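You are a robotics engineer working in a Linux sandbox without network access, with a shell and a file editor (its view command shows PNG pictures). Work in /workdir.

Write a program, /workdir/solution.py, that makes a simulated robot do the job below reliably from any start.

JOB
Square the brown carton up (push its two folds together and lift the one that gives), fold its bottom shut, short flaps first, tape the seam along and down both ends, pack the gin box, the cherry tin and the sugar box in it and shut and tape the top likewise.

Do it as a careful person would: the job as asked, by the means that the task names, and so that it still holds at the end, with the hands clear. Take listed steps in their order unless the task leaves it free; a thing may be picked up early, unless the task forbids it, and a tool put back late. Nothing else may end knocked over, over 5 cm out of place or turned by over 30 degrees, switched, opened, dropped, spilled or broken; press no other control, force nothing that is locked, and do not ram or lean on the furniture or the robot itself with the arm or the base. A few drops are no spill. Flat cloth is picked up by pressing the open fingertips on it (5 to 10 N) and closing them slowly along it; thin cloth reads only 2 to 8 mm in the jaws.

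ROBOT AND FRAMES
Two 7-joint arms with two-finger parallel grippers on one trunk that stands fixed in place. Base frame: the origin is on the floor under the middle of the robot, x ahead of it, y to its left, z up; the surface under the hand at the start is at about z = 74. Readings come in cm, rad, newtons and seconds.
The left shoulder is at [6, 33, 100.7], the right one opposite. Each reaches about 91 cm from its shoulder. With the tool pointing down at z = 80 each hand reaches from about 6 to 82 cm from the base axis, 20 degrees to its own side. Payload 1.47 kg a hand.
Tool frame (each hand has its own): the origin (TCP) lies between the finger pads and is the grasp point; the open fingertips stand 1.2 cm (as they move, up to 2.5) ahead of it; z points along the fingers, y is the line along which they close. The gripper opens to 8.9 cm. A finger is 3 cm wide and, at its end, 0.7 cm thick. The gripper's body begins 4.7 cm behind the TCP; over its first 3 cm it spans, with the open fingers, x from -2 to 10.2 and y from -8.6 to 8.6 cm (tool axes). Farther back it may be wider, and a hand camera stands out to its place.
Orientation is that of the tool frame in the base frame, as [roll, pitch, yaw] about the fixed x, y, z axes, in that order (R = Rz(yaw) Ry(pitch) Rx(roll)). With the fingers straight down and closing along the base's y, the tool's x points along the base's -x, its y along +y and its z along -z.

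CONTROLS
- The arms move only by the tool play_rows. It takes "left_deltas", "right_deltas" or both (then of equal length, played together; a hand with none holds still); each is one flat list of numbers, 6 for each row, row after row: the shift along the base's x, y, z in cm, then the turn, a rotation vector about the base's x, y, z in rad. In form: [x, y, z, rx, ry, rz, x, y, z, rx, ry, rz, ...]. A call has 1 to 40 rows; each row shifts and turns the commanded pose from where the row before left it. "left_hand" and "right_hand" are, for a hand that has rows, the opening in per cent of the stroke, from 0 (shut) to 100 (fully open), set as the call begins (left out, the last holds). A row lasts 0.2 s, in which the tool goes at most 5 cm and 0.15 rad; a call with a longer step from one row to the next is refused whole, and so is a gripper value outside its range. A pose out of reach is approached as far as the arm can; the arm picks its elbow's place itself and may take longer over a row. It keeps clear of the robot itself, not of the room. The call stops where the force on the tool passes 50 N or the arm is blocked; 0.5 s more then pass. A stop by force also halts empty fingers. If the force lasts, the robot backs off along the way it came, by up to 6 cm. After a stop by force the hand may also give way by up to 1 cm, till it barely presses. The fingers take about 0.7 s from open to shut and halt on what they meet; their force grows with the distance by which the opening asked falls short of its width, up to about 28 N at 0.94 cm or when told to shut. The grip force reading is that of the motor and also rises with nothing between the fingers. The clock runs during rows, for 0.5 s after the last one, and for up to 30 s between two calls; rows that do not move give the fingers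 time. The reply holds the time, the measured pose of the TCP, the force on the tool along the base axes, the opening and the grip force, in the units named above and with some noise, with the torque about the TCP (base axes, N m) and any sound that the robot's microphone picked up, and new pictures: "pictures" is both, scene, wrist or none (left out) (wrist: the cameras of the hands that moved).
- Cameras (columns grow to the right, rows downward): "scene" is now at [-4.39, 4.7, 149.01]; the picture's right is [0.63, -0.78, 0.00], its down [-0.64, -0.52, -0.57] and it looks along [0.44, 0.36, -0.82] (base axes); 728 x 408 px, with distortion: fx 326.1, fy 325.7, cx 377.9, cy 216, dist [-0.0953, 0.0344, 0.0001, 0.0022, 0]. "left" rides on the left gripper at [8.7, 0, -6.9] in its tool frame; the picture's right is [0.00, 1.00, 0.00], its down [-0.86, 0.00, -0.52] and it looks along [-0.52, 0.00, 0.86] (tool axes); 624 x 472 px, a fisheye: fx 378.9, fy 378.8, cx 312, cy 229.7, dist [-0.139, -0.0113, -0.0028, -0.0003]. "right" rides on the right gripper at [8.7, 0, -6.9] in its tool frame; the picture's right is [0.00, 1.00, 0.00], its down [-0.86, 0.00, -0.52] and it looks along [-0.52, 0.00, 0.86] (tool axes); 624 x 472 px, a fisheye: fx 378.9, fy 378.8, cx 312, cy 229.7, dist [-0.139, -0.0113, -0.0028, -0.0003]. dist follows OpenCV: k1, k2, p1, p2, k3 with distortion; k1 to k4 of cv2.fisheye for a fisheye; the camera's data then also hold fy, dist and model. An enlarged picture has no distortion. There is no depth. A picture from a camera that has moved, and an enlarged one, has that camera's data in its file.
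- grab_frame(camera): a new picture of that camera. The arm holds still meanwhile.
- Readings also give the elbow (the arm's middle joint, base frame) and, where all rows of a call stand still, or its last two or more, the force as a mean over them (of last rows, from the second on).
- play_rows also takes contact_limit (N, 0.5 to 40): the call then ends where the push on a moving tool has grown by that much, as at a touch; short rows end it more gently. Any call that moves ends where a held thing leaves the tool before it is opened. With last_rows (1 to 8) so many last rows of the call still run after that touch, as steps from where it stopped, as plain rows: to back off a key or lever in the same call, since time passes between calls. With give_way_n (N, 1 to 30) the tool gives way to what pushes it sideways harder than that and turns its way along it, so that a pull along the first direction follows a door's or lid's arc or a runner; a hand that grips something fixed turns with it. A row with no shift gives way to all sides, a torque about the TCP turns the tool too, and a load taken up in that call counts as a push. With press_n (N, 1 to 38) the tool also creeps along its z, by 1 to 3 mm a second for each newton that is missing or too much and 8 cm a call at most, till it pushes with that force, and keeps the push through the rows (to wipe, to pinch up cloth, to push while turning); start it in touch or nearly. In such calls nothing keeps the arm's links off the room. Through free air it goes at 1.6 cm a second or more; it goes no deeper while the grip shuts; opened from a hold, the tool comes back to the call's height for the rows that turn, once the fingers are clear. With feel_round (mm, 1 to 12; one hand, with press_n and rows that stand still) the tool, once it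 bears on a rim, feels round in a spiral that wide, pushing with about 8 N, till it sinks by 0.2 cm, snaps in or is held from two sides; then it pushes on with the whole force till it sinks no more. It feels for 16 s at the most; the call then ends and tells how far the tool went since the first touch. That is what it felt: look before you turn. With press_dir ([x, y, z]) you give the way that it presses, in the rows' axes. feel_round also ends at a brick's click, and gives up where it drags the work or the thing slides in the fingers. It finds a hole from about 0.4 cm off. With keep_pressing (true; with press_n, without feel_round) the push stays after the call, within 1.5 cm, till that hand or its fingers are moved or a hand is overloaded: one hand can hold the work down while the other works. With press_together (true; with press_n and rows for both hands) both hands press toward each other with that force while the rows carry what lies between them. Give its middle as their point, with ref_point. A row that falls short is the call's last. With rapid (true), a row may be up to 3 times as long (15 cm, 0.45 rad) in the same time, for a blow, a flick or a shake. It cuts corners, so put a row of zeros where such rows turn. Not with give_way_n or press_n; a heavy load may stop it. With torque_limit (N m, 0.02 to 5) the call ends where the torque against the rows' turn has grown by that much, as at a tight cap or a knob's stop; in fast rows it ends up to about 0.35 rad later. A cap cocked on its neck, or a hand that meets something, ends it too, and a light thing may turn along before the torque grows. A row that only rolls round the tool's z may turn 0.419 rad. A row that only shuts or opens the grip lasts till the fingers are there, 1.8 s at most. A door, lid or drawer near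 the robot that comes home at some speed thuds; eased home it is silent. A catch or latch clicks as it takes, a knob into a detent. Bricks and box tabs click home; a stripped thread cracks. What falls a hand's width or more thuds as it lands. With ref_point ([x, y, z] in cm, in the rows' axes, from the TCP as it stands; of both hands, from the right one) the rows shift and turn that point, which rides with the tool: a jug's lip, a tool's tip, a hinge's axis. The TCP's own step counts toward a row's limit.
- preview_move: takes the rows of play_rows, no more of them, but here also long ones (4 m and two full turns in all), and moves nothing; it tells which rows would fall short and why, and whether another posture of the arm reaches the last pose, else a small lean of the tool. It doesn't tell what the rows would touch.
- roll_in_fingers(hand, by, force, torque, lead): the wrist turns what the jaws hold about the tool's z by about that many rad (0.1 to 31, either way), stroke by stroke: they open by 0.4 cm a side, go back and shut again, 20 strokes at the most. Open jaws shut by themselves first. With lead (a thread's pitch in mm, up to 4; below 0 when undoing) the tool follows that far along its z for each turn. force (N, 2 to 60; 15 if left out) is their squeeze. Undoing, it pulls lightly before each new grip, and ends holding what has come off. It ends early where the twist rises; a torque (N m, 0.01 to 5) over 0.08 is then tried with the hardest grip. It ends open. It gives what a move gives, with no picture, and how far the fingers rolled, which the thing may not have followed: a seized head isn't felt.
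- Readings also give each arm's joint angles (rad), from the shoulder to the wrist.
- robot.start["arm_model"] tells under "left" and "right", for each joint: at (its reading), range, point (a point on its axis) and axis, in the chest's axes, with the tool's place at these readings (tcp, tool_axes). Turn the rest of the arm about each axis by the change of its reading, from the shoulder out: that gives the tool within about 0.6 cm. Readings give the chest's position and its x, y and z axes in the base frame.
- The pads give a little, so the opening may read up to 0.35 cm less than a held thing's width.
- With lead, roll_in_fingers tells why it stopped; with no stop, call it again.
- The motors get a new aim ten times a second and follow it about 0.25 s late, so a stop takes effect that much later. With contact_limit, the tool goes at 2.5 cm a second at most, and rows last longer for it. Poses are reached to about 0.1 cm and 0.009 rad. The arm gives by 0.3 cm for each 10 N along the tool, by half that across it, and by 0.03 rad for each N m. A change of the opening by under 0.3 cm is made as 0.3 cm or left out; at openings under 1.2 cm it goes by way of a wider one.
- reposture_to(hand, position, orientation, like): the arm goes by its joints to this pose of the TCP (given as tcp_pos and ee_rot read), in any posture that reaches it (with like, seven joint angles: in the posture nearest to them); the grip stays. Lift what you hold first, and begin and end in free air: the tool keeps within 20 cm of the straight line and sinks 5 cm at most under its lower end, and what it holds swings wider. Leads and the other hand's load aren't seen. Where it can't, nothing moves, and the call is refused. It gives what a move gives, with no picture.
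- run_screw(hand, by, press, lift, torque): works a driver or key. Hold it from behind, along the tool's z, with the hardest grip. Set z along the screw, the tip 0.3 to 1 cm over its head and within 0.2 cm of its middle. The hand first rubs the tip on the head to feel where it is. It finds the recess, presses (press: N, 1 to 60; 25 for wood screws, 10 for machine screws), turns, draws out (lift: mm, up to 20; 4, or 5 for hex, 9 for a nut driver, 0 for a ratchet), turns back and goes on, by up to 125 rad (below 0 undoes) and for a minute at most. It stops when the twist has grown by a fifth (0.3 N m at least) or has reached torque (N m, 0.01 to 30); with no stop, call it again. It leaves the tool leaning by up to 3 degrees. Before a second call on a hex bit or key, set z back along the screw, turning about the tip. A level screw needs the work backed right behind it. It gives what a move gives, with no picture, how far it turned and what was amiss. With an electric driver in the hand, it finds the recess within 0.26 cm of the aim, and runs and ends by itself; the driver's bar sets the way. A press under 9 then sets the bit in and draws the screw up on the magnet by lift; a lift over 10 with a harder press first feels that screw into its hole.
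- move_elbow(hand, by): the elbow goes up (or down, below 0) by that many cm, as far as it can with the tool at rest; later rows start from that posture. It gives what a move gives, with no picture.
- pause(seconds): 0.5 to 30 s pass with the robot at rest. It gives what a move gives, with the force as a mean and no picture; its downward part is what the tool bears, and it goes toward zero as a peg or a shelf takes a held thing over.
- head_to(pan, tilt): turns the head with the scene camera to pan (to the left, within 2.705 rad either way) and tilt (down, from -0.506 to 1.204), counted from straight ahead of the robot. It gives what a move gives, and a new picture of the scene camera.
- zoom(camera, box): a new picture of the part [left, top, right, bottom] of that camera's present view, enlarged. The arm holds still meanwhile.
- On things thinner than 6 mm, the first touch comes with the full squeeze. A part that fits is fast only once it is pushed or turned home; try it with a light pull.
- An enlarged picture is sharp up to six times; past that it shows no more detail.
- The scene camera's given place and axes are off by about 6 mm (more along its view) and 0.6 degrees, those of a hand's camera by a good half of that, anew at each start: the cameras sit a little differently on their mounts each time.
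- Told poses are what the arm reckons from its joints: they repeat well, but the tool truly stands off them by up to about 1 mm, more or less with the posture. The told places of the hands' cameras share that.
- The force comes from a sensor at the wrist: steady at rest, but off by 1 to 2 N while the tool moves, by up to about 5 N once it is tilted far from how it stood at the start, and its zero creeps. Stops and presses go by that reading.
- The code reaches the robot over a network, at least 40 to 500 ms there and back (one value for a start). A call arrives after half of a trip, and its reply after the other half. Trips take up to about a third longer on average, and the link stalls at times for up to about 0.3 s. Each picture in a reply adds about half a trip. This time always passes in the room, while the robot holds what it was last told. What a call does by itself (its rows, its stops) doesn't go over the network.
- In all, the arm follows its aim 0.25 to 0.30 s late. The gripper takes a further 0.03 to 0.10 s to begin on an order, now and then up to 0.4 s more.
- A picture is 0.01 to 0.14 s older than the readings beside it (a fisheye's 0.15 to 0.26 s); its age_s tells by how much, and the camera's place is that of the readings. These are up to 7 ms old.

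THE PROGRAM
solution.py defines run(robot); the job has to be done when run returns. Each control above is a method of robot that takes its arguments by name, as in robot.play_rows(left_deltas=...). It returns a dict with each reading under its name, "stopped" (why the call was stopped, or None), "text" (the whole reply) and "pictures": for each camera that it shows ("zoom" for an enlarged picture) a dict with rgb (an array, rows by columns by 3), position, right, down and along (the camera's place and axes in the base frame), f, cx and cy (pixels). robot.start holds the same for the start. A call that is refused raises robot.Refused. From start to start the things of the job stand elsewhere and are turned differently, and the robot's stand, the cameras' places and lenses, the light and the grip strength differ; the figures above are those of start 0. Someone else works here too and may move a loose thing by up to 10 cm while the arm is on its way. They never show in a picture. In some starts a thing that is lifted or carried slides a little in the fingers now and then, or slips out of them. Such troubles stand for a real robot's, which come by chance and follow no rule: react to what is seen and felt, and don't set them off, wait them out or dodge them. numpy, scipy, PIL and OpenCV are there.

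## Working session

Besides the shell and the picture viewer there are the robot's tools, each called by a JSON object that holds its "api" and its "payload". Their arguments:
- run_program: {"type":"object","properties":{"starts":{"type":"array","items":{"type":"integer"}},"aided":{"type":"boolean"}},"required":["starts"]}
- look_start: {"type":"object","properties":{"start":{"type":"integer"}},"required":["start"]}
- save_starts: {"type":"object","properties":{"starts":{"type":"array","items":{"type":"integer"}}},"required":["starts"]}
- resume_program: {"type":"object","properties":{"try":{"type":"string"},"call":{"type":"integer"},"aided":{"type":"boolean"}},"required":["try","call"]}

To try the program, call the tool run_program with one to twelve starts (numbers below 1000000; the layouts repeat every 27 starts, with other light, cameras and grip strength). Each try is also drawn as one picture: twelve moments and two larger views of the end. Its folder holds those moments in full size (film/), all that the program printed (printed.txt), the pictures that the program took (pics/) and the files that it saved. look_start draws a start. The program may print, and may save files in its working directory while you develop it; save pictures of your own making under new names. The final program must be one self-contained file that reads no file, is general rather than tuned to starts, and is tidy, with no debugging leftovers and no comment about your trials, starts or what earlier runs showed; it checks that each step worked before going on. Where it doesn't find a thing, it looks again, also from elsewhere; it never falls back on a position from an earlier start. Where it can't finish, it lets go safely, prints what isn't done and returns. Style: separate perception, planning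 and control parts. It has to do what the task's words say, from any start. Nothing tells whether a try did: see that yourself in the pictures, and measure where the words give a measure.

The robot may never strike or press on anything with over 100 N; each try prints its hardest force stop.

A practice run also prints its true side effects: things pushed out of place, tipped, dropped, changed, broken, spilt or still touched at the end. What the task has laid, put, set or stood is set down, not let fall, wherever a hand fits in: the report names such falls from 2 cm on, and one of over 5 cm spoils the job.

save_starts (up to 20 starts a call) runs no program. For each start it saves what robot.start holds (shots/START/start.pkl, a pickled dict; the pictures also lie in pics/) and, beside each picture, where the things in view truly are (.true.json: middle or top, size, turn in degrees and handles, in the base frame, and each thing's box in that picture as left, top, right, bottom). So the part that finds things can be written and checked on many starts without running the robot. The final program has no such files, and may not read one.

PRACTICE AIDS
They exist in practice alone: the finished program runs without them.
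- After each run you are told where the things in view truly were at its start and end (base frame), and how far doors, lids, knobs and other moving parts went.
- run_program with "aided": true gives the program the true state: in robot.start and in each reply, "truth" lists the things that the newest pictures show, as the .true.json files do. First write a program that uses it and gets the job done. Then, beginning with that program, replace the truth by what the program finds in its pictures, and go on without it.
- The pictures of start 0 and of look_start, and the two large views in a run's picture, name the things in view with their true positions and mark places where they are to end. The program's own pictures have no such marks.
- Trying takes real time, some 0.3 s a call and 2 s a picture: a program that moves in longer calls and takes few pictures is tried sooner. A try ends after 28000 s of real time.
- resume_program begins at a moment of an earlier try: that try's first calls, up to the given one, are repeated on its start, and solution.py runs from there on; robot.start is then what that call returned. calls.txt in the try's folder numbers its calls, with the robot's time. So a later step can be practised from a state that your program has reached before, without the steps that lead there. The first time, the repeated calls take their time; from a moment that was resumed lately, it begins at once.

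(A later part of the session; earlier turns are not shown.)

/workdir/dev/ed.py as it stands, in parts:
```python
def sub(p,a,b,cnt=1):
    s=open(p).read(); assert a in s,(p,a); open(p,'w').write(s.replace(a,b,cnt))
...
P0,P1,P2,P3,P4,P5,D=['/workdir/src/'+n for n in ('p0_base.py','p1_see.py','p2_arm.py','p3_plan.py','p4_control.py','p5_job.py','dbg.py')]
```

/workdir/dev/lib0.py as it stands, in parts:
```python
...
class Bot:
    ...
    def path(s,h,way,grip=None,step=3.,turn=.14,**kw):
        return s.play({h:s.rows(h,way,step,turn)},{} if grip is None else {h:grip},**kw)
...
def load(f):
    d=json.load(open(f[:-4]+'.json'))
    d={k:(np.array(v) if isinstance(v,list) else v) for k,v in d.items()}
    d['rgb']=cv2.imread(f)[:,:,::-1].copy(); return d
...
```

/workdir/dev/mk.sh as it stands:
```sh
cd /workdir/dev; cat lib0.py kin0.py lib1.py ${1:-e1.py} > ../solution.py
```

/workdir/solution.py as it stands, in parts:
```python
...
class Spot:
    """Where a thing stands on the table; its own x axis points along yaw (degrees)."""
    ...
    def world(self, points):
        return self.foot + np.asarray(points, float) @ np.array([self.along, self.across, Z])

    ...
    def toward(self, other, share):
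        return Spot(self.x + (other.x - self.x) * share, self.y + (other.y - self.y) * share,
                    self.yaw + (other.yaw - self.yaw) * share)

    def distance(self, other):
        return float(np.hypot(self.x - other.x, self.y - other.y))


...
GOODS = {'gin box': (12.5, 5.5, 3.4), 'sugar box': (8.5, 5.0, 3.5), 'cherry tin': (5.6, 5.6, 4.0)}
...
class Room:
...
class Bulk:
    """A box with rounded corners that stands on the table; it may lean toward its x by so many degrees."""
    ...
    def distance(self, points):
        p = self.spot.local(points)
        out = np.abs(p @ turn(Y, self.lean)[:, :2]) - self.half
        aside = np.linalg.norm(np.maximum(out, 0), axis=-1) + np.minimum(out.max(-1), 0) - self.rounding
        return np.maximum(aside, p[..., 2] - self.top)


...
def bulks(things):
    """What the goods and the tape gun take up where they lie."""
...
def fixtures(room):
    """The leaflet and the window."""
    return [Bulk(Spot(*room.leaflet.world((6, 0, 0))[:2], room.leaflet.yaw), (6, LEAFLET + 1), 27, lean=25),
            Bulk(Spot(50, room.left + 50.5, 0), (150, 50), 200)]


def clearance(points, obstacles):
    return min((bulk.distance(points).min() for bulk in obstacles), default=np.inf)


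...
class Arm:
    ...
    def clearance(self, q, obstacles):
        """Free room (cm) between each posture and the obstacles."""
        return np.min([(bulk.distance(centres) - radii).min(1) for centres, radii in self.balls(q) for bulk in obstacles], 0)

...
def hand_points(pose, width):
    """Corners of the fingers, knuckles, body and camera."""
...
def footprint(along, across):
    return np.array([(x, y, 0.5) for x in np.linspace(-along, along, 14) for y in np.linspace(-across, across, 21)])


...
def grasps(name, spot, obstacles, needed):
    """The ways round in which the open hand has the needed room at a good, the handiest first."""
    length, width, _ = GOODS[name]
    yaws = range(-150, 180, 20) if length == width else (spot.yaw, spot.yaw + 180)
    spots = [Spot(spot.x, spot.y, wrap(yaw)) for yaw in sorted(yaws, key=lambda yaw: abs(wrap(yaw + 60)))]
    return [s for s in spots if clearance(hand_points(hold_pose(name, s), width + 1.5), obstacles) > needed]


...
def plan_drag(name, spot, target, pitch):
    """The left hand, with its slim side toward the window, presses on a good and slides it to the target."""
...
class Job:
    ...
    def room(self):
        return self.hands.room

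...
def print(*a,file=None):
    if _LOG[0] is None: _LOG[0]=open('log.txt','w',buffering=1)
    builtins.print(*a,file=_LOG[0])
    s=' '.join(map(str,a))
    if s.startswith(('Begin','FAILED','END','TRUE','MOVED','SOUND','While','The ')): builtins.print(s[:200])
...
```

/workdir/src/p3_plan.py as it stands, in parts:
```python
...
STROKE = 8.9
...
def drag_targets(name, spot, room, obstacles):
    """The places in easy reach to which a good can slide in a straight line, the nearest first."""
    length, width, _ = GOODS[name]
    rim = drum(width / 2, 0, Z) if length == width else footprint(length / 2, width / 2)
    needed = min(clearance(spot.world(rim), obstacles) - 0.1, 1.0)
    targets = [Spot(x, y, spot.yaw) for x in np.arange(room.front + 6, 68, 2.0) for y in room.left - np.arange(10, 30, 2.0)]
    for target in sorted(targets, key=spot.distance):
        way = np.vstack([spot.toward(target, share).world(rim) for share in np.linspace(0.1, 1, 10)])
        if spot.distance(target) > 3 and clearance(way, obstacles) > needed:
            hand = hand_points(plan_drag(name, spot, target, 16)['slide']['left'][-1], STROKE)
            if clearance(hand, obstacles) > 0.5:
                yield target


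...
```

```bash
cd /workdir; sed -n 341,700p src/p5_job.py; cat src/dbg.py; cat src/mk.sh
```

```text
        hands.move(plan['back'], step=1.5)
        hands.move(plan['up'])
        if first:
            hands.move(pin['up'])
        self.shape = self.shape.with_flaps(ONE_LONG_FOLDED if first else FOLDED)

    def turn(self, stance, target):
        """Turns the carton a quarter round by a long flap, into the stance."""
        hands = self.hands
        if self.shape.stance is not stance:
            self.shape = Carton(stance, self.shape.flaps, self.shape.other_flaps)
            self.spot = Spot(self.spot.x, self.spot.y, self.spot.yaw - 90)
        pitch = self.approach(lambda pitch: plan_turn(self.shape, self.spot, target, pitch), (0, 12, 24))
        plan = plan_turn(self.shape, self.spot, target, pitch)
        hands.grip('right', 4)
        hands.ease(plan['down'])
        if not 0.15 < hands.grip('right', 0) < 0.8:
            raise Trouble('the flap is not between the fingers')
        self.spot = self.spot.toward(target, 0.5)
        hands.move(plan['turn'], step=1.5, turn_step=0.1, carrying=True)
        show(hands, 'turned')
        hands.grip('right', 3)
        hands.move(plan['up'])
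        self.spot = target
        self.find_carton()
        if self.spot.distance(target) > 3 or abs(self.spot.yaw - target.yaw) > 10:
            raise Trouble('the carton has not turned with the hand')

    def turn_for_taping(self):
        self.look_round()
        shut = Carton(LENGTHWISE, SHUT, self.shape.other_flaps)

        def plan_for(spot):
            return {**plan_tape(shut, spot), 'hold': ways_of(plan_hold(shut, spot, 18))}
        self.turn(LENGTHWISE, self.choose(plan_for, tape_targets(self.room, self.things)))

    def turn_for_folding(self):
        self.turn(CROSSWISE, folding_target(self.room, bulks(self.things)))

    # ---- taping

    def take_gun(self):
        hands = self.hands
        for _ in range(4):
            taking = ways_of(plan_gun(self.things[GUN], self.room))['right'][1:]
            whole = taking + ways_of(plan_tape(self.shape, self.spot))['right']
            self.swing('right', whole if hands.margin(dict(right=whole)) > 0 else taking)
            hands.grip('right', 5.5)
            if self.sight('right', GUN):
                break
        else:
            raise Trouble('the tape gun does not stay in its place')
        plan = plan_gun(self.things[GUN], self.room)
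        hands.move(plan['near'])
        hands.ease(plan['down'], 5, slack=1.0)
        hands.press(['right'], -Z, 4, 1.6)
        if abs(hands.grip('right', 0) - GRIPS[GUN]) > 0.3:
            hands.grip('right', 5.5)
            raise Trouble('the handle is not between the fingers')
        hands.note('right', GUN)
        hands.move(plan['up'], step=2.5)

    def carry_gun(self, way):
        """Takes the gun to the start of the way: straight there, unless the arm needs another posture for the way."""
        if self.hands.can_follow('right', way):
            self.hands.move(dict(right=way[:1]), step=2.5, turn_step=0.1)
        else:
            log('The gun has to swing', self.hands.joints('right'))
            self.swing('right', way)

    def ready_gun(self):
        """Brings the gun beside the carton; gives the force read in free air, with it slanted and upright."""
        weights, plan = [], plan_tape(self.shape, self.spot)
        self.carry_gun(ways_of(plan)['right'])
        for stage in ('slanted', 'upright'):
            self.hands.move(plan[stage], step=2.5, turn_step=0.1, rest=3)
            weights.append((self.hands.aim['right'][1] @ GRASP_AXES.T, self.hands.force('right')))
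        log('weights', weights[0][1], weights[1][1], self.hands.joints('right')); slip(self.hands)
        return weights

    def tape(self):
        """Holds the long flaps shut and lays a strip up the far wall, along the seam and down the near wall."""
        hands = self.hands
        self.put_gun_back()
        self.stand_back()
        self.take_gun()
        roller = Roller(hands, self.ready_gun())
        pitch = self.approach(lambda pitch: plan_hold(self.shape, self.spot, pitch), (18, 26, 10))
        hold, plan = plan_hold(self.shape, self.spot, pitch), plan_tape(self.shape, self.spot)
        track = seam_track(self.shape, self.spot)
        hands.grip('left', 6)
        zero = hands.forces()
        hands.ease(hold['down'], 25)
        hands.ease(hold['shut'], 25, grip=dict(left=4))
        hands.press(['left'], -Z, 12, 1.0, zero)
        show(hands, 'held'); truth(hands)
        hands.move(plan['above'], step=2)
        hands.ease(plan['enter'], 4)
        if not roller.feel(track['far_wall'][:1]):
            raise Trouble('the roller does not meet the carton')
        hands.heard('rip')
        roller.feel(track['far_wall'][1:])
        roller.run(track['far_edge'])
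        begun = hands.heard('rip')
        roller.feel(track['start'])
        self.shape = self.shape.with_flaps(SHUT)
        hands.move(hold['lift'], step=1.0, grip=dict(left=4.6))
        hands.move(hold['aside'], step=1.5, grip=dict(left=0))
        hands.press(['left'], -Z, 10, 1.5)
        show(hands, 'aside'); truth(hands); slip(hands)
        roller.feel(track['seam'])
        roller.run(track['near_edge'])
        roller.feel(track['near_wall'])
        slip(hands)
        cut = hands.heard('snap') or any(roller.run([mark]) or hands.heard('snap') for mark in track['cut'])
        hands.move(plan['leave'], step=2)
        hands.move(hold['up'])
        if not (begun and cut):
            raise Trouble('the tape was not cut' if begun else 'the tape did not take on the far wall')
        self.check_tape()

    def check_tape(self):
        self.stand_back()
        if min(taped_share(self.eyes.head(self.spot.world(self.shape.points * 1.2)), self.shape, self.spot)) < 0.7:
            raise Trouble('the strip is not all there')

    def put_gun_back(self):
        hands = self.hands
        if not hands.holds('right'):
            return
        plan = plan_gun(self.things[GUN], self.room)
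        hands.move(plan_tape(self.shape, self.spot)['slanted'], step=2.5, turn_step=0.1)
        self.carry_gun(ways_of(plan)['right'])
        hands.move({'right': plan['over']['right'] + plan['near']['right']}, step=2.5)
        slip(hands)
        if hands.move(plan['down'], contact_limit=4):
            hands.press(['right'], -Z, 4, 2)
        show(hands, 'laid')
        hands.grip('right', 5.5)
        hands.note('right', None)
        hands.move({'right': plan['over']['right'][1:]})

    def return_gun(self):
        home = self.things[GUN]
        self.put_gun_back()
        self.sight('right', GUN)
        if self.things[GUN].distance(home) > 4:
            print('The tape gun does not lie where it was taken from.')

    # ---- packing

    def tip_on_end(self):
        self.look_round()
        target = packing_target(self.room, bulks(self.things))
        self.tip(Carton(ON_END, OPEN, SHUT), Spot(max(target.x, 48), target.y, 0))

    def tip_upright(self):
        self.tip(Carton(LENGTHWISE, OPEN, SHUT), packing_target(self.room, bulks(self.things)))

    def around(self, name):
        """All that stands round a good."""
        others = {other: spot for other, spot in self.things.items() if other != name}
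        return bulks(others) + fixtures(self.room) + self.obstacles()[1:]

    def choose_grasp(self, name):
        for grasp in grasps(name, self.things[name], self.around(name), 0.4)[:6]:
            if self.hands.margin(ways_of(plan_pick(name, grasp))) > 1:
                return grasp

    def choose_drag(self, name):
        """Which good to slide where, for the hand to get at the named one."""
        spot, around = self.things[name], self.around(name)
        for target in drag_targets(name, spot, self.room, around):
            if grasps(name, target, around, 1.5):
                return name, target
        for other in sorted(set(self.things) - {name, GUN}, key=lambda other: spot.distance(self.things[other])):
            start = self.things[other]
            for target in drag_targets(other, start, self.room, self.around(other)):
                if target.distance(spot) > start.distance(spot) + 7:
                    return other, target
        raise Trouble(f'there is no getting at the {name}')

    def drag(self, name, target):
        hands = self.hands
        log('drag', name, self.things[name], target)
        pitch = self.choose(lambda pitch: plan_drag(name, self.things[name], target, pitch), (10, 22, 34, 44))
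        plan = plan_drag(name, self.things[name], target, pitch)
        self.swing('left', ways_of(plan)['left'])
        hands.move(plan['over'], grip=dict(left=STROKE))
        if self.sight('left', name):
            plan = plan_drag(name, self.things[name], target, pitch)
            hands.move(plan['near'], grip=dict(left=0), rest=3)
            hands.ease(plan['down'], 5, slack=1.0)
            hands.drag(plan['slide'], 6)
            self.things[name] = target
            hands.move(plan['up'])

    def pick(self, name):
        """Takes a good up, after making room for the hand if need be."""
        hands, opening = self.hands, GOODS[name][1] + 1.5
        for _ in range(8):
            grasp = self.choose_grasp(name)
            log('grasp', name, grasp)
            if grasp is None:
                self.drag(*self.choose_drag(name))
                continue
            plan = plan_pick(name, grasp)
            self.swing('left', ways_of(plan)['left'])
            hands.move(plan['over'], grip=dict(left=opening))
            if self.sight('left', name):
                break
            if self.in_carton(name):
                return
        else:
            raise Trouble(f'the {name} could not be got at')
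        seen = self.things[name]
        self.things[name] = Spot(seen.x, seen.y, grasp.yaw + wrap(seen.yaw - grasp.yaw, SHAPES[name].period))
        plan = plan_pick(name, self.things[name])
        hands.move(plan['near'])
        hands.ease(plan['down'], 5)
        if abs(hands.grip('left', 0) - GRIPS[name]) > 0.5:
            hands.grip('left', opening)
            raise Trouble(f'the {name} is not between the fingers')
        hands.note('left', name)
        hands.move(plan['up'])
        show(hands, 'picked'); in_hand(self, name)

    def put_good_back(self):
        hands, name = self.hands, self.hands.holds('left')
        if name is None:
            return
        plan = plan_pick(name, self.things[name])
        self.swing('left', ways_of(plan)['left'])
        hands.move(plan['over'])
        hands.move(plan['down'], contact_limit=4)
        hands.grip('left', GOODS[name][1] + 1.5)
        hands.note('left', None)
        hands.move(plan['up'])

    def place(self, name):
        hands = self.hands
        self.approach(lambda _: plan_place(name, self.spot, self.mirror), [None])
        in_hand(self, name)
        plan = plan_place(name, self.spot, self.mirror)
        hands.move(plan['near'])
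        hands.ease(plan['down'], 5, slack=1.5)
        show(hands, 'down')
        if not hands.holds('left'):
            raise Trouble(f'the {name} has slipped out')
        hands.grip('left', GOODS[name][1] + 0.6)
        hands.note('left', None)
        hands.move(plan['up'], step=2)
        self.things[name] = slot(name, self.spot, self.mirror)
        share = share_seen(self.eyes.wrist('left'), name, self.things[name], FLOOR)
        log('seen', share); goods(self)
        if share < 0.2:
            self.find(name)

    def pack(self, name):
        self.put_good_back()
        self.stand_back()
        if self.mirror is None:
            self.mirror = max(MIRRORS, key=lambda mirror: min(
                self.hands.margin(ways_of(plan_place(good, self.spot, mirror))) for good in SLOTS))
        if not self.in_carton(name):
            self.pick(name)
        if self.hands.holds('left'):
            self.place(name)
        if not self.in_carton(name):
            raise Trouble(f'the {name} is not in the carton')
        del self.things[name]
        self.packed.append(name)

    def in_carton(self, name):
        return np.all(np.abs(self.spot.local(self.things[name].foot)[:2]) < (LONG, SHORT))

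    def steps(self):
        """The parts of the job in their order, each with its steps."""
        return [
            ('finding the things', [self.survey]),
            ('squaring the carton up', [self.square]),
            ('folding its bottom shut', [self.stand_up, self.fold_short_flaps, self.turn_for_taping, self.fold_long_flaps]),
            ('taping its bottom', [self.tape, self.return_gun]),
            ('turning it over', [self.tip_on_end, self.tip_upright]),
            *[(f'packing the {name}', [partial(self.pack, name)]) for name in SLOTS],
            ('folding its top shut', [self.turn_for_folding, self.fold_short_flaps, self.turn_for_taping,
                                      partial(self.fold_long_flap, 'right'), partial(self.fold_long_flap, 'left')]),
            ('taping its top', [self.tape, self.return_gun]),
            ('taking the hands away', [self.park]),
        ]

    def achieve(self, step):
        """Does a step, and begins it anew if it runs into trouble."""
        for _ in range(TRIES - 1):
            try:
                return step()
            except Trouble as trouble:
                print(f'Beginning a step anew: {trouble}.')
                troubled(self)
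                self.withdraw()
        return step()


TRIES = 4


import pickle, base64, time, traceback, sys, builtins
_LOG=[None]
def print(*a,file=None):
    if _LOG[0] is None: _LOG[0]=open('log.txt','w',buffering=1)
    builtins.print(*a,file=_LOG[0])
    s=' '.join(map(str,a))
    if s.startswith(('Begin','FAILED','END','TRUE','MOVED','SOUND','While','The ')): builtins.print(s[:200])
np.set_printoptions(precision=2,suppress=True,linewidth=200)
def _f(x):
    if isinstance(x,(float,np.floating)): return round(float(x),2)
    if isinstance(x,Spot): return '(%.1f %.1f %.1f)'%(x.x,x.y,x.yaw)
    return x
def log(*a): print(*[_f(x) for x in a])
def show(h,tag=''):
    L=h.reply
    print(tag,'t',L['time_s'],*[f"| {k[0]} {L[k+'_tcp_pos']} F{L[k+'_wrist_force']} w{L[k+'_gripper_width']}" for k in HANDS])
def _T(r): return {t['name']:t for t in r.get('truth',[])}
def _tl(T):
    s=' '.join(f"{n[13:].replace(' flap','').replace('bottom','B').replace('top','T').replace(' ','').replace('wall','W').replace('front','f').replace('back','b').replace('left','l').replace('right','r')}={t['now']:.0f}" for n,t in sorted(T.items()) if 'now' in t and abs(t['now'])>1.5)
    c=T.get('brown carton'); return s+' | '+str(c and (c['centre'],c['yaw'],c['tilt']))
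def truth(h,tag='',cam='scene',quiet=False):
    if not AIDED[0]: return {}
    T=_T(h.robot.grab_frame(camera=cam))
    if not quiet: print('  #',tag,_tl(T))
    return T
def check(job,m):
    spot=m.spot if m else job.spot
    T=_T(job.eyes.robot.last); o=''
    W=[T.get('brown carton'+n) for n in ('',' back wall',' left wall',' right wall')]
    for a,b in ((0,1),(2,3)):
        if W[a] and W[b] and isinstance(job.shape,Carton):
            c=(np.array(W[a]['centre'])+W[b]['centre'])/2; o='err %.2f %.2f z%.1f yaw %.1f'%(spot.x-c[0],spot.y-c[1],c[2],wrap(spot.yaw-bearing(np.array(W[a]['centre'])-W[b]['centre']),90))
    if isinstance(job.shape,Sleeve) and W[0]:
        y=W[0]['yaw']; c=np.array(W[0]['centre'])+heading(y)*8.1; o='err %.2f %.2f yaw %.1f'%(spot.x-c[0],spot.y-c[1],wrap(spot.yaw-y,90))
    log('carton',job.spot,'->',spot,m and 'q%.2f h%.2f k%.2f'%(m.quality,m.hidden,m.kept),o)
def check_all(job):
    T=_T(job.eyes.robot.last); log('room',job.room.front,job.room.left,job.room.leaflet,'fix',*job.eyes.fix.values())
    for n,p in job.things.items():
        t=T.get('red '+n if n==GUN else n)
        if t: b=t['handles'][0] if n==GUN else t['centre']; log(' ',n,p,'err',p.x-b[0],p.y-b[1],wrap(p.yaw-t['yaw'],SHAPES[n].period))
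    check(job,None)
def goods(job):
    T=_T(job.eyes.robot.last)
    for n in GOODS:
        if n in T: log('  ',n,job.spot.local(np.array(T[n]['centre'])),wrap(T[n]['yaw']-job.spot.yaw,180),T[n]['tilt'])
def slip(h):
    if not AIDED[0]: return
    t=_T(h.robot.grab_frame(camera='right')).get('red tape gun')
    if not t: print('  slip: no gun'); return
    p,R=h.pose('right'); F=R@GRASP_AXES.T
    c=F.T@(np.array(t['centre'])-p)+GRASP; g=F.T@(np.array(t['handles'][0])-p)+GRASP; d=c-g
    print('  slip h',g,'about v %.1f about w %.1f'%(np.degrees(np.arctan2(d[2],d[0])),np.degrees(np.arctan2(d[1],d[0]))-10.4))
def swung(hand,margin,q,n):
    if margin<1 or n>1: log('swing',hand,margin,q,n)
def rolled(r,mark):
    h=r.hands; o=[l for l in h.reply['text'].split('\n') if 'heard' in l]
    log('  roll',mark.point,round(float(np.degrees(np.arcsin(mark.axes[2,1])))),'F',r.force(mark.axes),'err',r.error,*o)
def in_hand(job,name):
    if not AIDED[0]: return
    h=job.hands; t=_T(h.robot.grab_frame(camera='left')).get(name)
    if t:
        p,R=h.pose('left'); p0,R0=hold_pose(name,Spot(0,0,0)); d=R0@R.T@(np.array(t['centre'])-p)+p0-Z*(TABLE+GOODS[name][2]/2)
        log('  in hand',d,'yaw',wrap(t['yaw']-bearing(R[:,0]),180),'tilt',t['tilt'])
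def troubled(job):
    print(traceback.format_exc(limit=-2)); show(job.hands,'TROUBLE'); truth(job.hands,'TROUBLE')
AIDED=[False]
class Proxy:
    def __init__(s,robot,n): s.r=robot; s.n=n; s.start=s.last=robot.start; s.Refused=robot.Refused; AIDED[0]='truth' in robot.start; s.seen={}; s.job=None; s.quiet=set()
    def __getattr__(s,k):
        f=getattr(s.r,k)
        def g(**kw):
            s.n+=1; s.last=r=f(**kw)
            if k=='preview_move':
                if 'every row is in' not in r['text']: print('preview',r['text'][:500])
                return r
            for l in r['text'].split('\n'):
                if 'heard' in l and not set(l[6:].replace(',',' ').split())<={'rip','snap'}: print('SOUND',s.n,l)
            for n,t in _T(r).items():
                if n in GOODS or n=='red tape gun':
                    if sys._getframe(4).f_code.co_name=='drag' or sys._getframe(5).f_code.co_name=='drag': s.quiet.add(n)
                    c=np.array(t['centre']); m=n.replace('red ','')
                    if n in s.seen and np.linalg.norm(c-s.seen[n])>1 and m not in s.job.hands.held.values() and m not in s.job.packed and m not in s.quiet: print('TRUE MOVE',s.n,n,s.seen[n],c,t['yaw'],t['tilt'])
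                    s.seen[n]=c; s.quiet.discard(m)
            s.quiet|=set(s.job.hands.held.values())
            return r
        return g
def run(robot):
    robot=Proxy(robot,0); job=robot.job=Job(robot); first=0; notes=[]
    if CK:
        ck=pickle.loads(base64.b64decode(CK)); robot.n=ck['n']; first=ck['k']+1
        mk=lambda v: Spot(*v)
        st=lambda m:[s for s in (LYING,CROSSWISE,LENGTHWISE,ON_END) if np.allclose(s,m)][0]
        job.things={n:mk(v) for n,v in ck['things'].items()}; job.spot=mk(ck['spot']); job.shape=FLAT if ck['shape'] is None else Carton(st(ck['shape'][0]),*ck['shape'][1:])
        r=ck['room']; job.hands.room=Room(r[0],r[1],mk(r[2])); job.hands.aim=ck['aim']; job.eyes.fix=ck['fix']; job.eyes.wide=dict(ck['wide'],rgb=np.zeros(ck['wide']['rgb'],np.uint8))
        for k,v in ck['more'].items(): setattr(job,k,v)
    steps=[s for _,part in job.steps() for s in part]; T0=time.time()
    for k in range(first,len(steps)):
        step=steps[k]; name=getattr(step,'__name__',None) or step.func.__name__+' '+step.args[0]; t0=time.time(); print('==',k,name,'call',robot.n,'t',job.hands.reply['time_s'])
        try: job.achieve(step)
        except Exception:
            print(traceback.format_exc(limit=-3)); truth(job.hands,'FAILED'); print('FAILED in',k,name); break
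        t=lambda p:(p.x,p.y,p.yaw)
        pickle.dump(dict(n=robot.n,k=k,things={n:t(p) for n,p in job.things.items()},spot=t(job.spot),shape=None if job.shape is FLAT else (job.shape.stance,job.shape.flaps,job.shape.other_flaps),
            room=(job.room.front,job.room.left,t(job.room.leaflet)),aim=job.hands.aim,fix=job.eyes.fix,wide={**{a:b for a,b in job.eyes.wide.items() if a!='rgb'},'rgb':job.eyes.wide['rgb'].shape},
            more=dict(packed=job.packed,mirror=job.mirror)),open(f'ck{k}.pkl','wb'))
        if k==LAST: break
    print('END after',k,name,'call',robot.n,'real %.0f'%(time.time()-T0))
# usage: mk.sh [LAST [RUNDIR CK]]
cd /workdir/src; cat p0_base.py p1*.py p2*.py p3*.py p4*.py p5*.py dbg.py > ../solution.py
python3 - "$@" >> ../solution.py <<'PY'
import sys,base64,pickle
a=sys.argv[1:]; print('LAST =',a[0] if a else 99)
if len(a)>1:
    b=open(f'/workdir/runs/{a[1]}/ck{a[2]}.pkl','rb').read(); print('CK =',repr(base64.b64encode(b).decode())); print('resume at call',pickle.loads(b)['n'],file=sys.stderr)
else: print('CK = None')
PY
python3 -m py_compile ../solution.py
```

```bash
cd /workdir; cat dev/mock.py; cat dev/mockall.sh; cat dev/ed.py; cat dev/p.sh
```

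```text
import sys,pickle,time,inspect,traceback,builtins
sys.path.insert(0,'/workdir')
import solution as S
from solution import *
print=builtins.print
L=pickle.load(open('/workdir/dev/layouts.pkl','rb')); RM=pickle.load(open('/workdir/dev/rooms.pkl','rb'))
V='-v' in sys.argv
for n in 'rivals log show truth slip goods check check_all in_hand troubled swung rolled'.split(): setattr(S,n,(lambda *a,**k:None))
if V: S.log=lambda *a: print('    ',*[S._f(x) for x in a])
S.print=lambda *a: print('   !',*a)
def why(a,q,room):
    q=q[None]; (l,r),(h,hr)=a.balls(q); e,er=np.concatenate([l,h],1),np.r_[r,hr]; lf,w=(b.distance(e)-er+.5 for b in fixtures(room))
    T=dict(win=w,leaf=lf,mast=np.hypot(e[...,0]+8,e[...,1])-er-6,table=l[...,2]-r-TABLE-6,lim=25*np.minimum(q-a.low,a.high-q),stretch=25*(q[:,3:4]-.35),upset=25*(a.forward(q)[1][:,2:]@a.load.top+.25))
    k=min(T,key=lambda k:T[k].min()); return k+str(T[k].argmin())
class Mock:
    class Refused(Exception): pass
    def __init__(s,st):
        s.start=st; s.arms={h:Arm(st,h) for h in HANDS}; s.q={h:np.array(st[h+'_joint angles'],float) for h in HANDS}
        s.cmd={h:s.fk(h) for h in HANDS}; s.t=0; s.reset(); s.w=dict(left=8.9,right=8.9)
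    def reset(s): s.m={}; s.why={}
    def low(s,k,v): s.m[k]=min(s.m.get(k,99),float(v))
    def fk(s,h): p,R,_,_=s.arms[h].forward(s.q[h][None]); return p[0],R[0]
    def note(s,h):
        a=s.arms[h]; m=a.margin(s.q[h][None],s.job.room)[0]
        if m<s.m.get(h[0],99): s.why[h[0]]=why(a,s.q[h],s.job.room)+'/'+inspect.stack()[1].function[:4]
        s.low(h[0],m)
        B={k:s.arms[k].balls(s.q[k][None]) for k in HANDS}
        c={k:np.vstack([g[0][0] for g in B[k]]) for k in HANDS}; r={k:np.concatenate([g[1] for g in B[k]]) for k in HANDS}
        D=np.linalg.norm(c['left'][:,None]-c['right'][None],axis=-1)-r['left'][:,None]-r['right'][None]
        if D.min()+2<s.m.get('arms',99): s.why['arms']='%d-%d/'%np.unravel_index(D.argmin(),D.shape)+inspect.stack()[1].function[:4]
        s.low('arms',D.min()+2)
        j=s.job; T={n:p for n,p in j.things.items() if n not in j.hands.held.values() and n not in s.busy}
        P=hand_points(s.fk(h),s.w[h]); s.low('things',clearance(P,bulks(T))+1)
        s.low('fix',clearance(P,fixtures(j.room)))
        if any(f.function in('drag','pick','take_gun','put_gun_back') and 'self' in f.frame.f_locals and f.frame.f_locals['self'] is j for f in inspect.stack(0)[:8]): s.low('carton',clearance(P,j.obstacles()[1:])+.5)
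        if j.hands.held.get(h)==GUN:
            p,R=s.fk(h); G=p+(np.vstack([SHAPES[GUN].points-Z*2.9,block((3,3,5.5),ROLLER)])-GRASP)@(R@GRASP_AXES.T).T
            s.low('gunfix',clearance(G,fixtures(j.room)))
    def reply(s):
        o=dict(stopped=None,text='heard: rip snap' if s.snap else 'heard: rip',time_s=s.t)
        for h in HANDS:
            p,R=s.fk(h); o[h+'_tcp_pos']=p; o[h+'_ee_rot']=Rotation.from_matrix(R).as_euler('xyz'); o[h+'_joint angles']=s.q[h]; o[h+'_gripper_width']=s.w[h]
        return o
    snap=False; busy=()
    def play_rows(s,**k):
        for h in HANDS:
            if h+'_hand' in k: s.w[h]=k[h+'_hand']*.089
            if s.job.hands.held[h] and h+'_hand' not in k: s.w[h]=GRIPS[s.job.hands.held[h]]
        rows={h:np.reshape(k[h+'_deltas'],(-1,6)) for h in HANDS if h+'_deltas' in k}
        for i in range(len(next(iter(rows.values())))):
            d=0.2
            for h,r in rows.items():
                assert np.linalg.norm(r[i,:3])<=5 and np.linalg.norm(r[i,3:])<=.15
                s.cmd[h]=s.cmd[h][0]+r[i,:3],Rotation.from_rotvec(r[i,3:]).as_matrix()@s.cmd[h][1]
                q,short=s.arms[h].solve(s.cmd[h],s.q[h][None],4); s.low('jump',1.5-np.abs(q[0]-s.q[h]).max()*2); s.q[h]=q[0]; s.low('short'+h[0],1.3-short[0]); s.note(h)
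                if 'contact_limit' in k: d=max(d,np.linalg.norm(r[i,:3])/2.5)
            s.t+=d
        s.t+=.8; s.snap=s.job.hands.held.get('right')==GUN and 32<np.degrees(np.arcsin((s.cmd['right'][1]@GRASP_AXES.T)[2,1]))<40 and s.cmd['right'][0][2]<TABLE+s.job.shape.top+12
        return s.reply()
    def reposture_to(s,hand,position,orientation,like):
        s.cmd[hand]=np.array(position),Rotation.from_euler('xyz',orientation).as_matrix(); q0=s.q[hand]; q1=np.array(like)
        if s.job.hands.held[hand]==GUN and '-g' in sys.argv: print('   gun',q0.round(1),q1.round(1))
        for f in np.linspace(0,1,12): s.q[hand]=q0+(q1-q0)*f; s.note(hand)
        s.t+=3.5; return s.reply()
    def preview_move(s,right_deltas):
        way=[s.cmd['right']]
        for r in np.reshape(right_deltas,(-1,6)): way.append((way[-1][0]+r[:3],Rotation.from_rotvec(r[3:]).as_matrix()@way[-1][1]))
        m=s.arms['right'].follow(s.q['right'][None],way,s.job.room)[0][0]
        if m<-3: print('   gun swings')
        return dict(text='every row is in reach' if m>=-3 else '')
    def pause(s,seconds): s.t+=seconds; return s.reply()
def trial(n):
    st=pickle.load(open(f'/workdir/shots/{n}/start.pkl','rb')); r=Mock(st); job=r.job=Job(r); h=job.hands
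    T=L[n][1]; f=T['flat carton']
    def survey():
        job.park(); h.room=Room(RM[n][0],RM[n][1],Spot(*RM[n][2])); job.things={k:Spot(**v) for k,v in T.items() if k!='flat carton'}; job.spot=Spot(f['x'],f['y'],f['yaw']+90)
        for hand,names in (('left',GOODS),('right',[GUN])):
            for side in (90,-90): job.swing(hand,[look_pose([middle_of(k,job.things[k]) for k in names],job.room,side,job.obstacles())])
            job.park(hand)
    job.survey=survey
    def confirm(a,t): job.shape,job.spot=a,t
    job.confirm=confirm; job.find_carton=job.look_round=lambda:None; job.check_tape=lambda:job.park()
    def sight(hand,name): r.busy=(name,); return True
    job.sight=sight; S.share_seen=lambda *a:1; job.eyes.wrist=lambda h:None
    h.forces=lambda:dict.fromkeys(HANDS,np.zeros(3)); h.force=lambda k:np.array([0,20*SIDES[k],20.])
    def press(hands,way,force,reach,zero=None): h.move({k:[shifted(h.aim[k],way*.5)] for k in hands}); return dict.fromkeys(hands,.5)
    h.press=press; Roller.adjust=lambda s,m:(s.run([m]),True)[1]
    def grip(hand,w):
        h.move({hand:[h.aim[hand]]},grip={hand:w},rest=4); fr=inspect.stack()[1]
        r.w[hand]=h.reply[hand+'_gripper_width']=w=w if w else {'turn':.36,'take_gun':2.2}.get(fr.function) or GRIPS[fr.frame.f_locals['name']]; return w
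    h.grip=grip; h.heard=lambda s: s=='rip' or np.degrees(np.arcsin((h.aim['right'][1]@GRASP_AXES.T)[2,1]))<40
    od=job.drag
    def drag(name,t): print('   drag',name,S._f(job.things[name]),S._f(t)); od(name,t)
    job.drag=drag
    t0=time.time(); print('start',n,'front %.0f left %.0f back %.0f'%(RM[n][0],RM[n][1],Room(0,0,Spot(*RM[n][2])).back))
    for k,step in enumerate(s for _,part in job.steps() for s in part):
        name=getattr(step,'__name__',None) or step.func.__name__+' '+step.args[0]; r.reset(); t1=time.time()
        if 'gun' not in name: r.busy=()
        if V: print('  ==',k,name)
        try: step()
        except Trouble as e: print('  ',k,name,'TROUBLE',e); break
        bad=' '.join('%s=%.1f %s'%(a,b,r.why.get(a,'')) for a,b in r.m.items() if b<(0.5 if a in('l','r','jump') else 1) and not(k==0 and b>-.5))
        if bad or V: print('  ',k,name,S._f(job.spot),bad,*(['cpu %.0f'%(time.time()-t1)] if V else []))
    print('   sim %.0f cpu %.0f'%(r.t,time.time()-t0),flush=True)
for a in sys.argv[1:]:
    if a[0]!='-': trial(int(a))
cd /workdir; export OMP_NUM_THREADS=1; (python3 dev/mock.py $(seq 0 13) > /tmp/m0.txt 2>&1 &  python3 dev/mock.py $(seq 14 26) > /tmp/m1.txt 2>&1; wait); cat /tmp/m0.txt /tmp/m1.txt | grep -v "^   sim" | sed -E 's/ front.*//' | cut -c1-140 | awk '/^start/{printf "\n%s:",$2;next}{$1=$1;printf " [%s]",$0}'
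def sub(p,a,b,cnt=1):
    s=open(p).read(); assert a in s,(p,a); open(p,'w').write(s.replace(a,b,cnt))
def cut(p,a,b,new):
    s=open(p).read(); i=s.index(a); j=s.index(b,i) if b else len(s); open(p,'w').write(s[:i]+new+s[j:])
P0,P1,P2,P3,P4,P5,D=['/workdir/src/'+n for n in ('p0_base.py','p1_see.py','p2_arm.py','p3_plan.py','p4_control.py','p5_job.py','dbg.py')]
# p.sh RUNPATTERN [FROM [TO [WIDTH]]]: log of a run, without tracebacks
f=$(ls -dt /workdir/runs/*$1/ | head -1)log.txt; awk -v a="${2:-0}" -v b="${3:-99}" 'BEGIN{k=-1} /^== /{k=$2} k>=a+0&&k<=b+0' $f | grep -v '^Traceback\|^    \|^$\|^<run_path>\|^During' | cut -c1-${4:-170}
```

```bash
cd /workdir; cat > /tmp/e.py <<'E'
exec(open('/workdir/dev/ed.py').read())
sub(P3,"['slide']['left'][-1], STROKE)","['slide']['left'][-1], 0)")
E
python3 /tmp/e.py; sh src/mk.sh; OMP_NUM_THREADS=1 python3 dev/mock.py 8 -v | tail -22; OMP_NUM_THREADS=1 python3 dev/mock.py 19 -v | tail -42 | head -24
```

```text
     choose [-20.51   5.79]
     choose [7.59]
   4 turn_for_taping (59.8 -1.8 -18.5)  cpu 1
  == 5 fold_long_flaps
     choose [7.34]
   5 fold_long_flaps (59.8 -1.8 -18.5)  cpu 0
  == 6 tape
     weights [  0. -20.  20.] [  0. -20.  20.] [ 0.2   0.15 -0.22  1.49  0.79  1.23  1.66]
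     choose [6.37]
   6 tape (59.8 -1.8 -18.5)  cpu 1
  == 7 return_gun
   7 return_gun (59.8 -1.8 -18.5)  cpu 0
  == 8 tip_on_end
     choose [5.86]
   8 tip_on_end (58.2 5.0 0.0)  cpu 1
  == 9 tip_upright
     choose [5.17]
   9 tip_upright (58.2 5.0 0.0)  cpu 1
  == 10 pack gin box
     grasp gin box None
   10 pack gin box TROUBLE there is no getting at the gin box
   sim 348 cpu 10
     choose [  2.79   0.7    2.84 -10.46   3.2 ]
   9 tip_upright (53.5 3.0 0.0) r=0.0 lim5/play cpu 1
  == 10 pack gin box
     grasp gin box (76.5 26.2 -2.7)
     choose [7.05]
     seen 1
   10 pack gin box (53.5 3.0 0.0) l=-3.5 mast2/repo fix=-1.3  cpu 1
  == 11 pack cherry tin
     grasp cherry tin (64.4 32.6 -70.0)
     choose [7.79]
     seen 1
   11 pack cherry tin (53.5 3.0 0.0)  cpu 0
  == 12 pack sugar box
     grasp sugar box (51.0 26.8 -110.9)
     choose [7.36]
     seen 1
   12 pack sugar box (53.5 3.0 0.0)  cpu 0
  == 13 turn_for_folding
     choose [7.08]
   13 turn_for_folding (52.5 -1.0 0.0)  cpu 0
  == 14 fold_short_flaps
     choose [5.94]
   14 fold_short_flaps (52.5 -1.0 0.0)  cpu 0
  == 15 turn_for_taping
```

```bash
cd /workdir; cat > /tmp/t8.py <<'E'
import sys,pickle
sys.path.insert(0,'/workdir')
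from solution import *
import builtins; print=builtins.print
L=pickle.load(open('/workdir/dev/layouts.pkl','rb')); RM=pickle.load(open('/workdir/dev/rooms.pkl','rb'))
n=8; T=L[n][1]; room=Room(RM[n][0],RM[n][1],Spot(*RM[n][2])); things={k:Spot(**v) for k,v in T.items() if k!='flat carton'}
print(room,things)
name='gin box'; spot=things[name]
around=bulks({k:v for k,v in things.items() if k!=name})+fixtures(room)+[Bulk(Spot(58.2,5,0),(12.4,8.4),18.3)]
length, width, _ = GOODS[name]
rim=footprint(length / 2, width / 2)
needed = min(clearance(spot.world(rim), around) - 0.1, 1.0); print(needed)
targets = [Spot(x, y, spot.yaw) for x in np.arange(room.front + 6, 68, 2.0) for y in room.left - np.arange(10, 30, 2.0)]
for target in sorted(targets, key=spot.distance):
    way = np.vstack([spot.toward(target, share).world(rim) for share in np.linspace(0.1, 1, 10)])
    if clearance(way,around)>needed:
        hand = hand_points(plan_drag(name, spot, target, 16)['slide']['left'][-1], 0)
        print(round(target.x,1),round(target.y,1),[round(float(b.distance(hand).min()),1) for b in around],len(grasps(name,target,around,1.5)))
E
python3 /tmp/t8.py; sh dev/p.sh 051_start8 10 11
```

```text
Room(front=48.25, left=47.0, leaflet=Spot(x=np.float64(98.5), y=np.float64(0.75), yaw=-1)) {'tape gun': Spot(x=np.float64(59.05057982674348), y=np.float64(-24.50690328459786), yaw=np.float64(-9.133562967524405)), 'gin box': Spot(x=np.float64(81.15756940099863), y=np.float64(40.44345909368921), yaw=np.float64(13.598563674167313)), 'sugar box': Spot(x=np.float64(56.497347581100314), y=np.float64(30.34115008947039), yaw=np.float64(-19.674713071295066)), 'cherry tin': Spot(x=np.float64(60.90741079523216), y=np.float64(41.958204299885196), yaw=np.float64(6.062336839027948))}
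1.0
66.2 23.0 [35.8, 31.6, 37.8, 4.8, 10.5, 29.6, 18.8, -1.1] 1
66.2 21.0 [33.8, 29.6, 35.8, 5.0, 12.5, 29.6, 20.8, -3.1] 0
64.2 21.0 [33.5, 30.1, 35.8, 4.1, 12.5, 31.4, 20.8, -3.1] 0
66.2 19.0 [31.8, 27.7, 33.8, 5.9, 14.5, 29.6, 22.8, -4.9] 0
64.2 19.0 [31.5, 28.1, 33.8, 5.8, 14.5, 31.4, 22.8, -4.9] 0
62.2 19.0 [31.2, 28.7, 34.0, 5.0, 14.5, 33.2, 22.8, -4.9] 0
== 10 pack gin box call 218 t 395.3
grasp gin box None
drag gin box (80.1 39.9 13.4) (67.0 36.2 13.4)
choose [0.51 0.53 0.53 0.21]
sight gin box (80.1 39.9 13.4) (80.4 40.0 13.1) 0.8
TRUE MOVE 230 gin box [80.4 40.  75.7] [76.1 38.9 75.7] -167.0 0
drag t 418.1 | l [75.06, 39.97, 79.78] F[3.3, 1.2, 3.9] w0.0 | r [22.96, -33.0, 115.93] F[-0.1, -0.1, 0.2] w4.96
TRUE MOVE 232 gin box [76.1 38.9 75.7] [71.8 37.6 75.7] -167.0 0
drag t 420.6 | l [70.67, 38.73, 79.79] F[3.4, 1.1, 5.4] w0.0 | r [22.95, -33.0, 115.93] F[-0.4, 0.0, 0.1] w4.96
TRUE MOVE 233 gin box [71.8 37.6 75.7] [67.3 36.4 75.7] -167.0 0
drag t 422.1 | l [66.19, 37.51, 79.8] F[3.7, 1.9, 5.9] w0.0 | r [22.96, -33.0, 115.93] F[-0.4, 0.1, 0.1] w4.96
grasp gin box (67.0 36.2 13.4)
sight gin box (67.0 36.2 13.4) (66.9 36.3 12.9) 0.85
picked t 438.5 | l [58.67, 33.95, 100.56] F[0.3, -0.1, -2.0] w5.47 | r [22.96, -33.0, 115.93] F[-0.1, -0.2, 0.2] w4.96
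  in hand [ 0.17 -0.    0.01] yaw 0.11 tilt 0
choose [7.83]
carton (56.7 4.5 -0.2) -> (57.0 4.5 -0.2) 0.93 err -0.16 0.20 z79.2 yaw 0.7 bB=90 bW=92 fB=90 lB=90 lW=88 rW=88 
  in hand [ 0.25 -0.05 -0.01] yaw 0.19 tilt 0
STOP stopped in row 7 (left hand): the force on the tool changed by as much as was asked; the commanded pose now lies on the row's line, as far along as the tool got
at t 452.7 | l [56.95, 6.09, 77.81] F[0.3, 0.0, -1.9] w5.47 | r [22.96, -32.99, 115.93] F[-0.1, -0.2, 0.2] w4.96
down t 452.7 | l [56.95, 6.09, 77.81] F[0.3, 0.0, -1.9] w5.47 | r [22.96, -32.99, 115.93] F[-0.1, -0.2, 0.2] w4.96
seen 0.66
   gin box [1.01 0.4  2.4 ] -47.77 0
   sugar box [-1.49 25.39  1.7 ] -19.77 0
   cherry tin [ 2.86 37.11  2.  ] -77.77 0
== 11 pack cherry tin call 250 t 457.8
grasp cherry tin (60.0 41.5 -70.0)
sight cherry tin (60.0 41.5 3.3) (59.7 41.6 8.4) 0.69
find cherry tin (60.0 41.5 6.3) 0.87
grasp cherry tin (60.0 41.5 -70.0)
sight cherry tin (60.0 41.5 6.3) (59.8 41.7 13.0) 0.71
find cherry tin (60.0 41.4 3.5) 0.87
grasp cherry tin (60.0 41.4 -70.0)
sight cherry tin (60.0 41.4 3.5) (59.8 41.6 10.6) 0.69
find cherry tin (60.0 41.5 3.6) 0.87
grasp cherry tin (60.0 41.5 -70.0)
sight cherry tin (60.0 41.5 3.6) (59.7 41.5 8.3) 0.71
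find cherry tin (60.0 41.5 3.6) 0.87
grasp cherry tin (60.0 41.5 -70.0)
sight cherry tin (60.0 41.5 3.6) (59.8 41.6 6.6) 0.72
find cherry tin (60.0 41.5 7.1) 0.86
grasp cherry tin (60.0 41.5 -70.0)
sight cherry tin (60.0 41.5 7.1) (59.8 41.6 6.8) 0.7
find cherry tin (60.0 41.5 3.5) 0.86
grasp cherry tin (60.0 41.5 -70.0)
sight cherry tin (60.0 41.5 3.5) (59.7 41.6 7.1) 0.69
find cherry tin (60.0 41.5 3.3) 0.86
grasp cherry tin (60.0 41.5 -70.0)
sight cherry tin (60.0 41.5 3.3) (59.7 41.6 7.9) 0.7
find cherry tin (60.0 41.5 3.4) 0.87
Beginning a step anew: the cherry tin could not be got at.
  File "solution.py", line 1868, in pack
  File "solution.py", line 1817, in pick
TROUBLE t 525.7 | l [23.0, 31.99, 115.96] F[0.4, 0.0, -0.1] w7.04 | r [22.96, -32.99, 115.93] F[-0.5, 0.2, 0.2] w4.96
  # TROUBLE  | ([57.3, -3.9, 79.2], 179.0, 90)
grasp cherry tin (60.0 41.5 -70.0)
sight cherry tin (60.0 41.5 3.4) (59.7 41.6 7.9) 0.66
find cherry tin (60.0 41.4 3.5) 0.87
grasp cherry tin (60.0 41.4 -70.0)
sight cherry tin (60.0 41.4 3.5) (59.7 41.6 6.7) 0.69
find cherry tin (59.9 41.5 4.7) 0.86
grasp cherry tin (59.9 41.5 -70.0)
sight cherry tin (59.9 41.5 4.7) (59.8 41.6 8.6) 0.68
find cherry tin (60.0 41.5 3.6) 0.87
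grasp cherry tin (60.0 41.5 -70.0)
sight cherry tin (60.0 41.5 3.6) (59.8 41.6 6.5) 0.67
find cherry tin (60.0 41.5 3.5) 0.86
grasp cherry tin (60.0 41.5 -70.0)
sight cherry tin (60.0 41.5 3.5) (59.8 41.6 5.9) 0.66
find cherry tin (59.9 41.4 3.3) 0.87
grasp cherry tin (59.9 41.4 -70.0)
sight cherry tin (59.9 41.4 3.3) (59.7 41.6 6.3) 0.69
find cherry tin (59.9 41.4 5.5) 0.86
grasp cherry tin (59.9 41.4 -70.0)
sight cherry tin (59.9 41.4 5.5) (59.8 41.6 11.3) 0.7
find cherry tin (60.0 41.4 3.2) 0.87
grasp cherry tin (60.0 41.4 -70.0)
sight cherry tin (60.0 41.4 3.2) (59.8 41.6 9.2) 0.67
find cherry tin (60.0 41.4 3.7) 0.86
Beginning a step anew: the cherry tin could not be got at.
  File "solution.py", line 1868, in pack
  File "solution.py", line 1817, in pick
TROUBLE t 595.3 | l [22.99, 32.02, 116.03] F[-0.2, 0.2, -0.6] w7.04 | r [22.96, -32.99, 115.93] F[-0.4, 0.0, 0.2] w4.96
  # TROUBLE  | ([57.3, -3.9, 79.2], 179.0, 90)
grasp cherry tin (60.0 41.4 -70.0)
sight cherry tin (60.0 41.4 3.7) (59.8 41.6 8.9) 0.68
find cherry tin (59.9 41.5 6.6) 0.86
grasp cherry tin (59.9 41.5 -70.0)
sight cherry tin (59.9 41.5 6.6) (59.8 41.6 11.8) 0.71
find cherry tin (60.0 41.5 4.0) 0.86
grasp cherry tin (60.0 41.5 -70.0)
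sight cherry tin (60.0 41.5 4.0) (59.8 41.6 9.6) 0.7
find cherry tin (59.9 41.5 6.0) 0.86
grasp cherry tin (59.9 41.5 -70.0)
sight cherry tin (59.9 41.5 6.0) (59.7 41.6 9.9) 0.71
find cherry tin (59.9 41.5 3.5) 0.87
grasp cherry tin (59.9 41.5 -70.0)
sight cherry tin (59.9 41.5 3.5) (59.8 41.6 7.6) 0.7
find cherry tin (60.0 41.5 5.8) 0.86
grasp cherry tin (60.0 41.5 -70.0)
sight cherry tin (60.0 41.5 5.8) (59.8 41.6 13.3) 0.71
find cherry tin (59.9 41.5 5.2) 0.87
grasp cherry tin (59.9 41.5 -70.0)
sight cherry tin (59.9 41.5 5.2) (59.7 41.7 6.0) 0.67
find cherry tin (60.0 41.5 4.4) 0.86
grasp cherry tin (60.0 41.5 -70.0)
sight cherry tin (60.0 41.5 4.4) (59.8 41.7 8.5) 0.7
find cherry tin (60.0 41.5 3.6) 0.86
Beginning a step anew: the cherry tin could not be got at.
  File "solution.py", line 1868, in pack
  File "solution.py", line 1817, in pick
TROUBLE t 663.4 | l [22.97, 31.95, 116.05] F[-0.3, -0.1, -0.1] w7.04 | r [22.95, -32.99, 115.93] F[-0.3, 0.3, 0.0] w4.96
  # TROUBLE  | ([57.3, -3.9, 79.2], 179.0, 90)
grasp cherry tin (60.0 41.5 -70.0)
sight cherry tin (60.0 41.5 3.6) (59.8 41.6 8.1) 0.71
find cherry tin (60.0 41.5 3.4) 0.87
grasp cherry tin (60.0 41.5 -70.0)
sight cherry tin (60.0 41.5 3.4) (59.8 41.6 4.8) 0.69
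find cherry tin (59.9 41.5 5.4) 0.86
grasp cherry tin (59.9 41.5 -70.0)
sight cherry tin (59.9 41.5 5.4) (59.8 41.6 9.5) 0.72
find cherry tin (59.9 41.4 4.5) 0.87
grasp cherry tin (59.9 41.4 -70.0)
sight cherry tin (59.9 41.4 4.5) (59.8 41.6 7.7) 0.69
find cherry tin (60.0 41.4 5.0) 0.87
grasp cherry tin (60.0 41.4 -70.0)
sight cherry tin (60.0 41.4 5.0) (59.7 41.6 9.1) 0.69
find cherry tin (60.0 41.5 3.5) 0.86
grasp cherry tin (60.0 41.5 -70.0)
sight cherry tin (60.0 41.5 3.5) (59.7 41.5 8.8) 0.69
find cherry tin (60.0 41.5 3.6) 0.86
grasp cherry tin (60.0 41.5 -70.0)
sight cherry tin (60.0 41.5 3.6) (59.8 41.6 6.5) 0.7
find cherry tin (60.0 41.5 3.6) 0.87
grasp cherry tin (60.0 41.5 -70.0)
sight cherry tin (60.0 41.5 3.6) (59.8 41.6 4.8) 0.71
find cherry tin (59.9 41.4 4.8) 0.86
  File "solution.py", line 1903, in achieve
  File "solution.py", line 1868, in pack
  File "solution.py", line 1817, in pick
  # FAILED  | ([57.3, -3.9, 79.2], 179.0, 90)
FAILED in 11 pack cherry tin
END after 11 pack cherry tin call 420 real 1092
```

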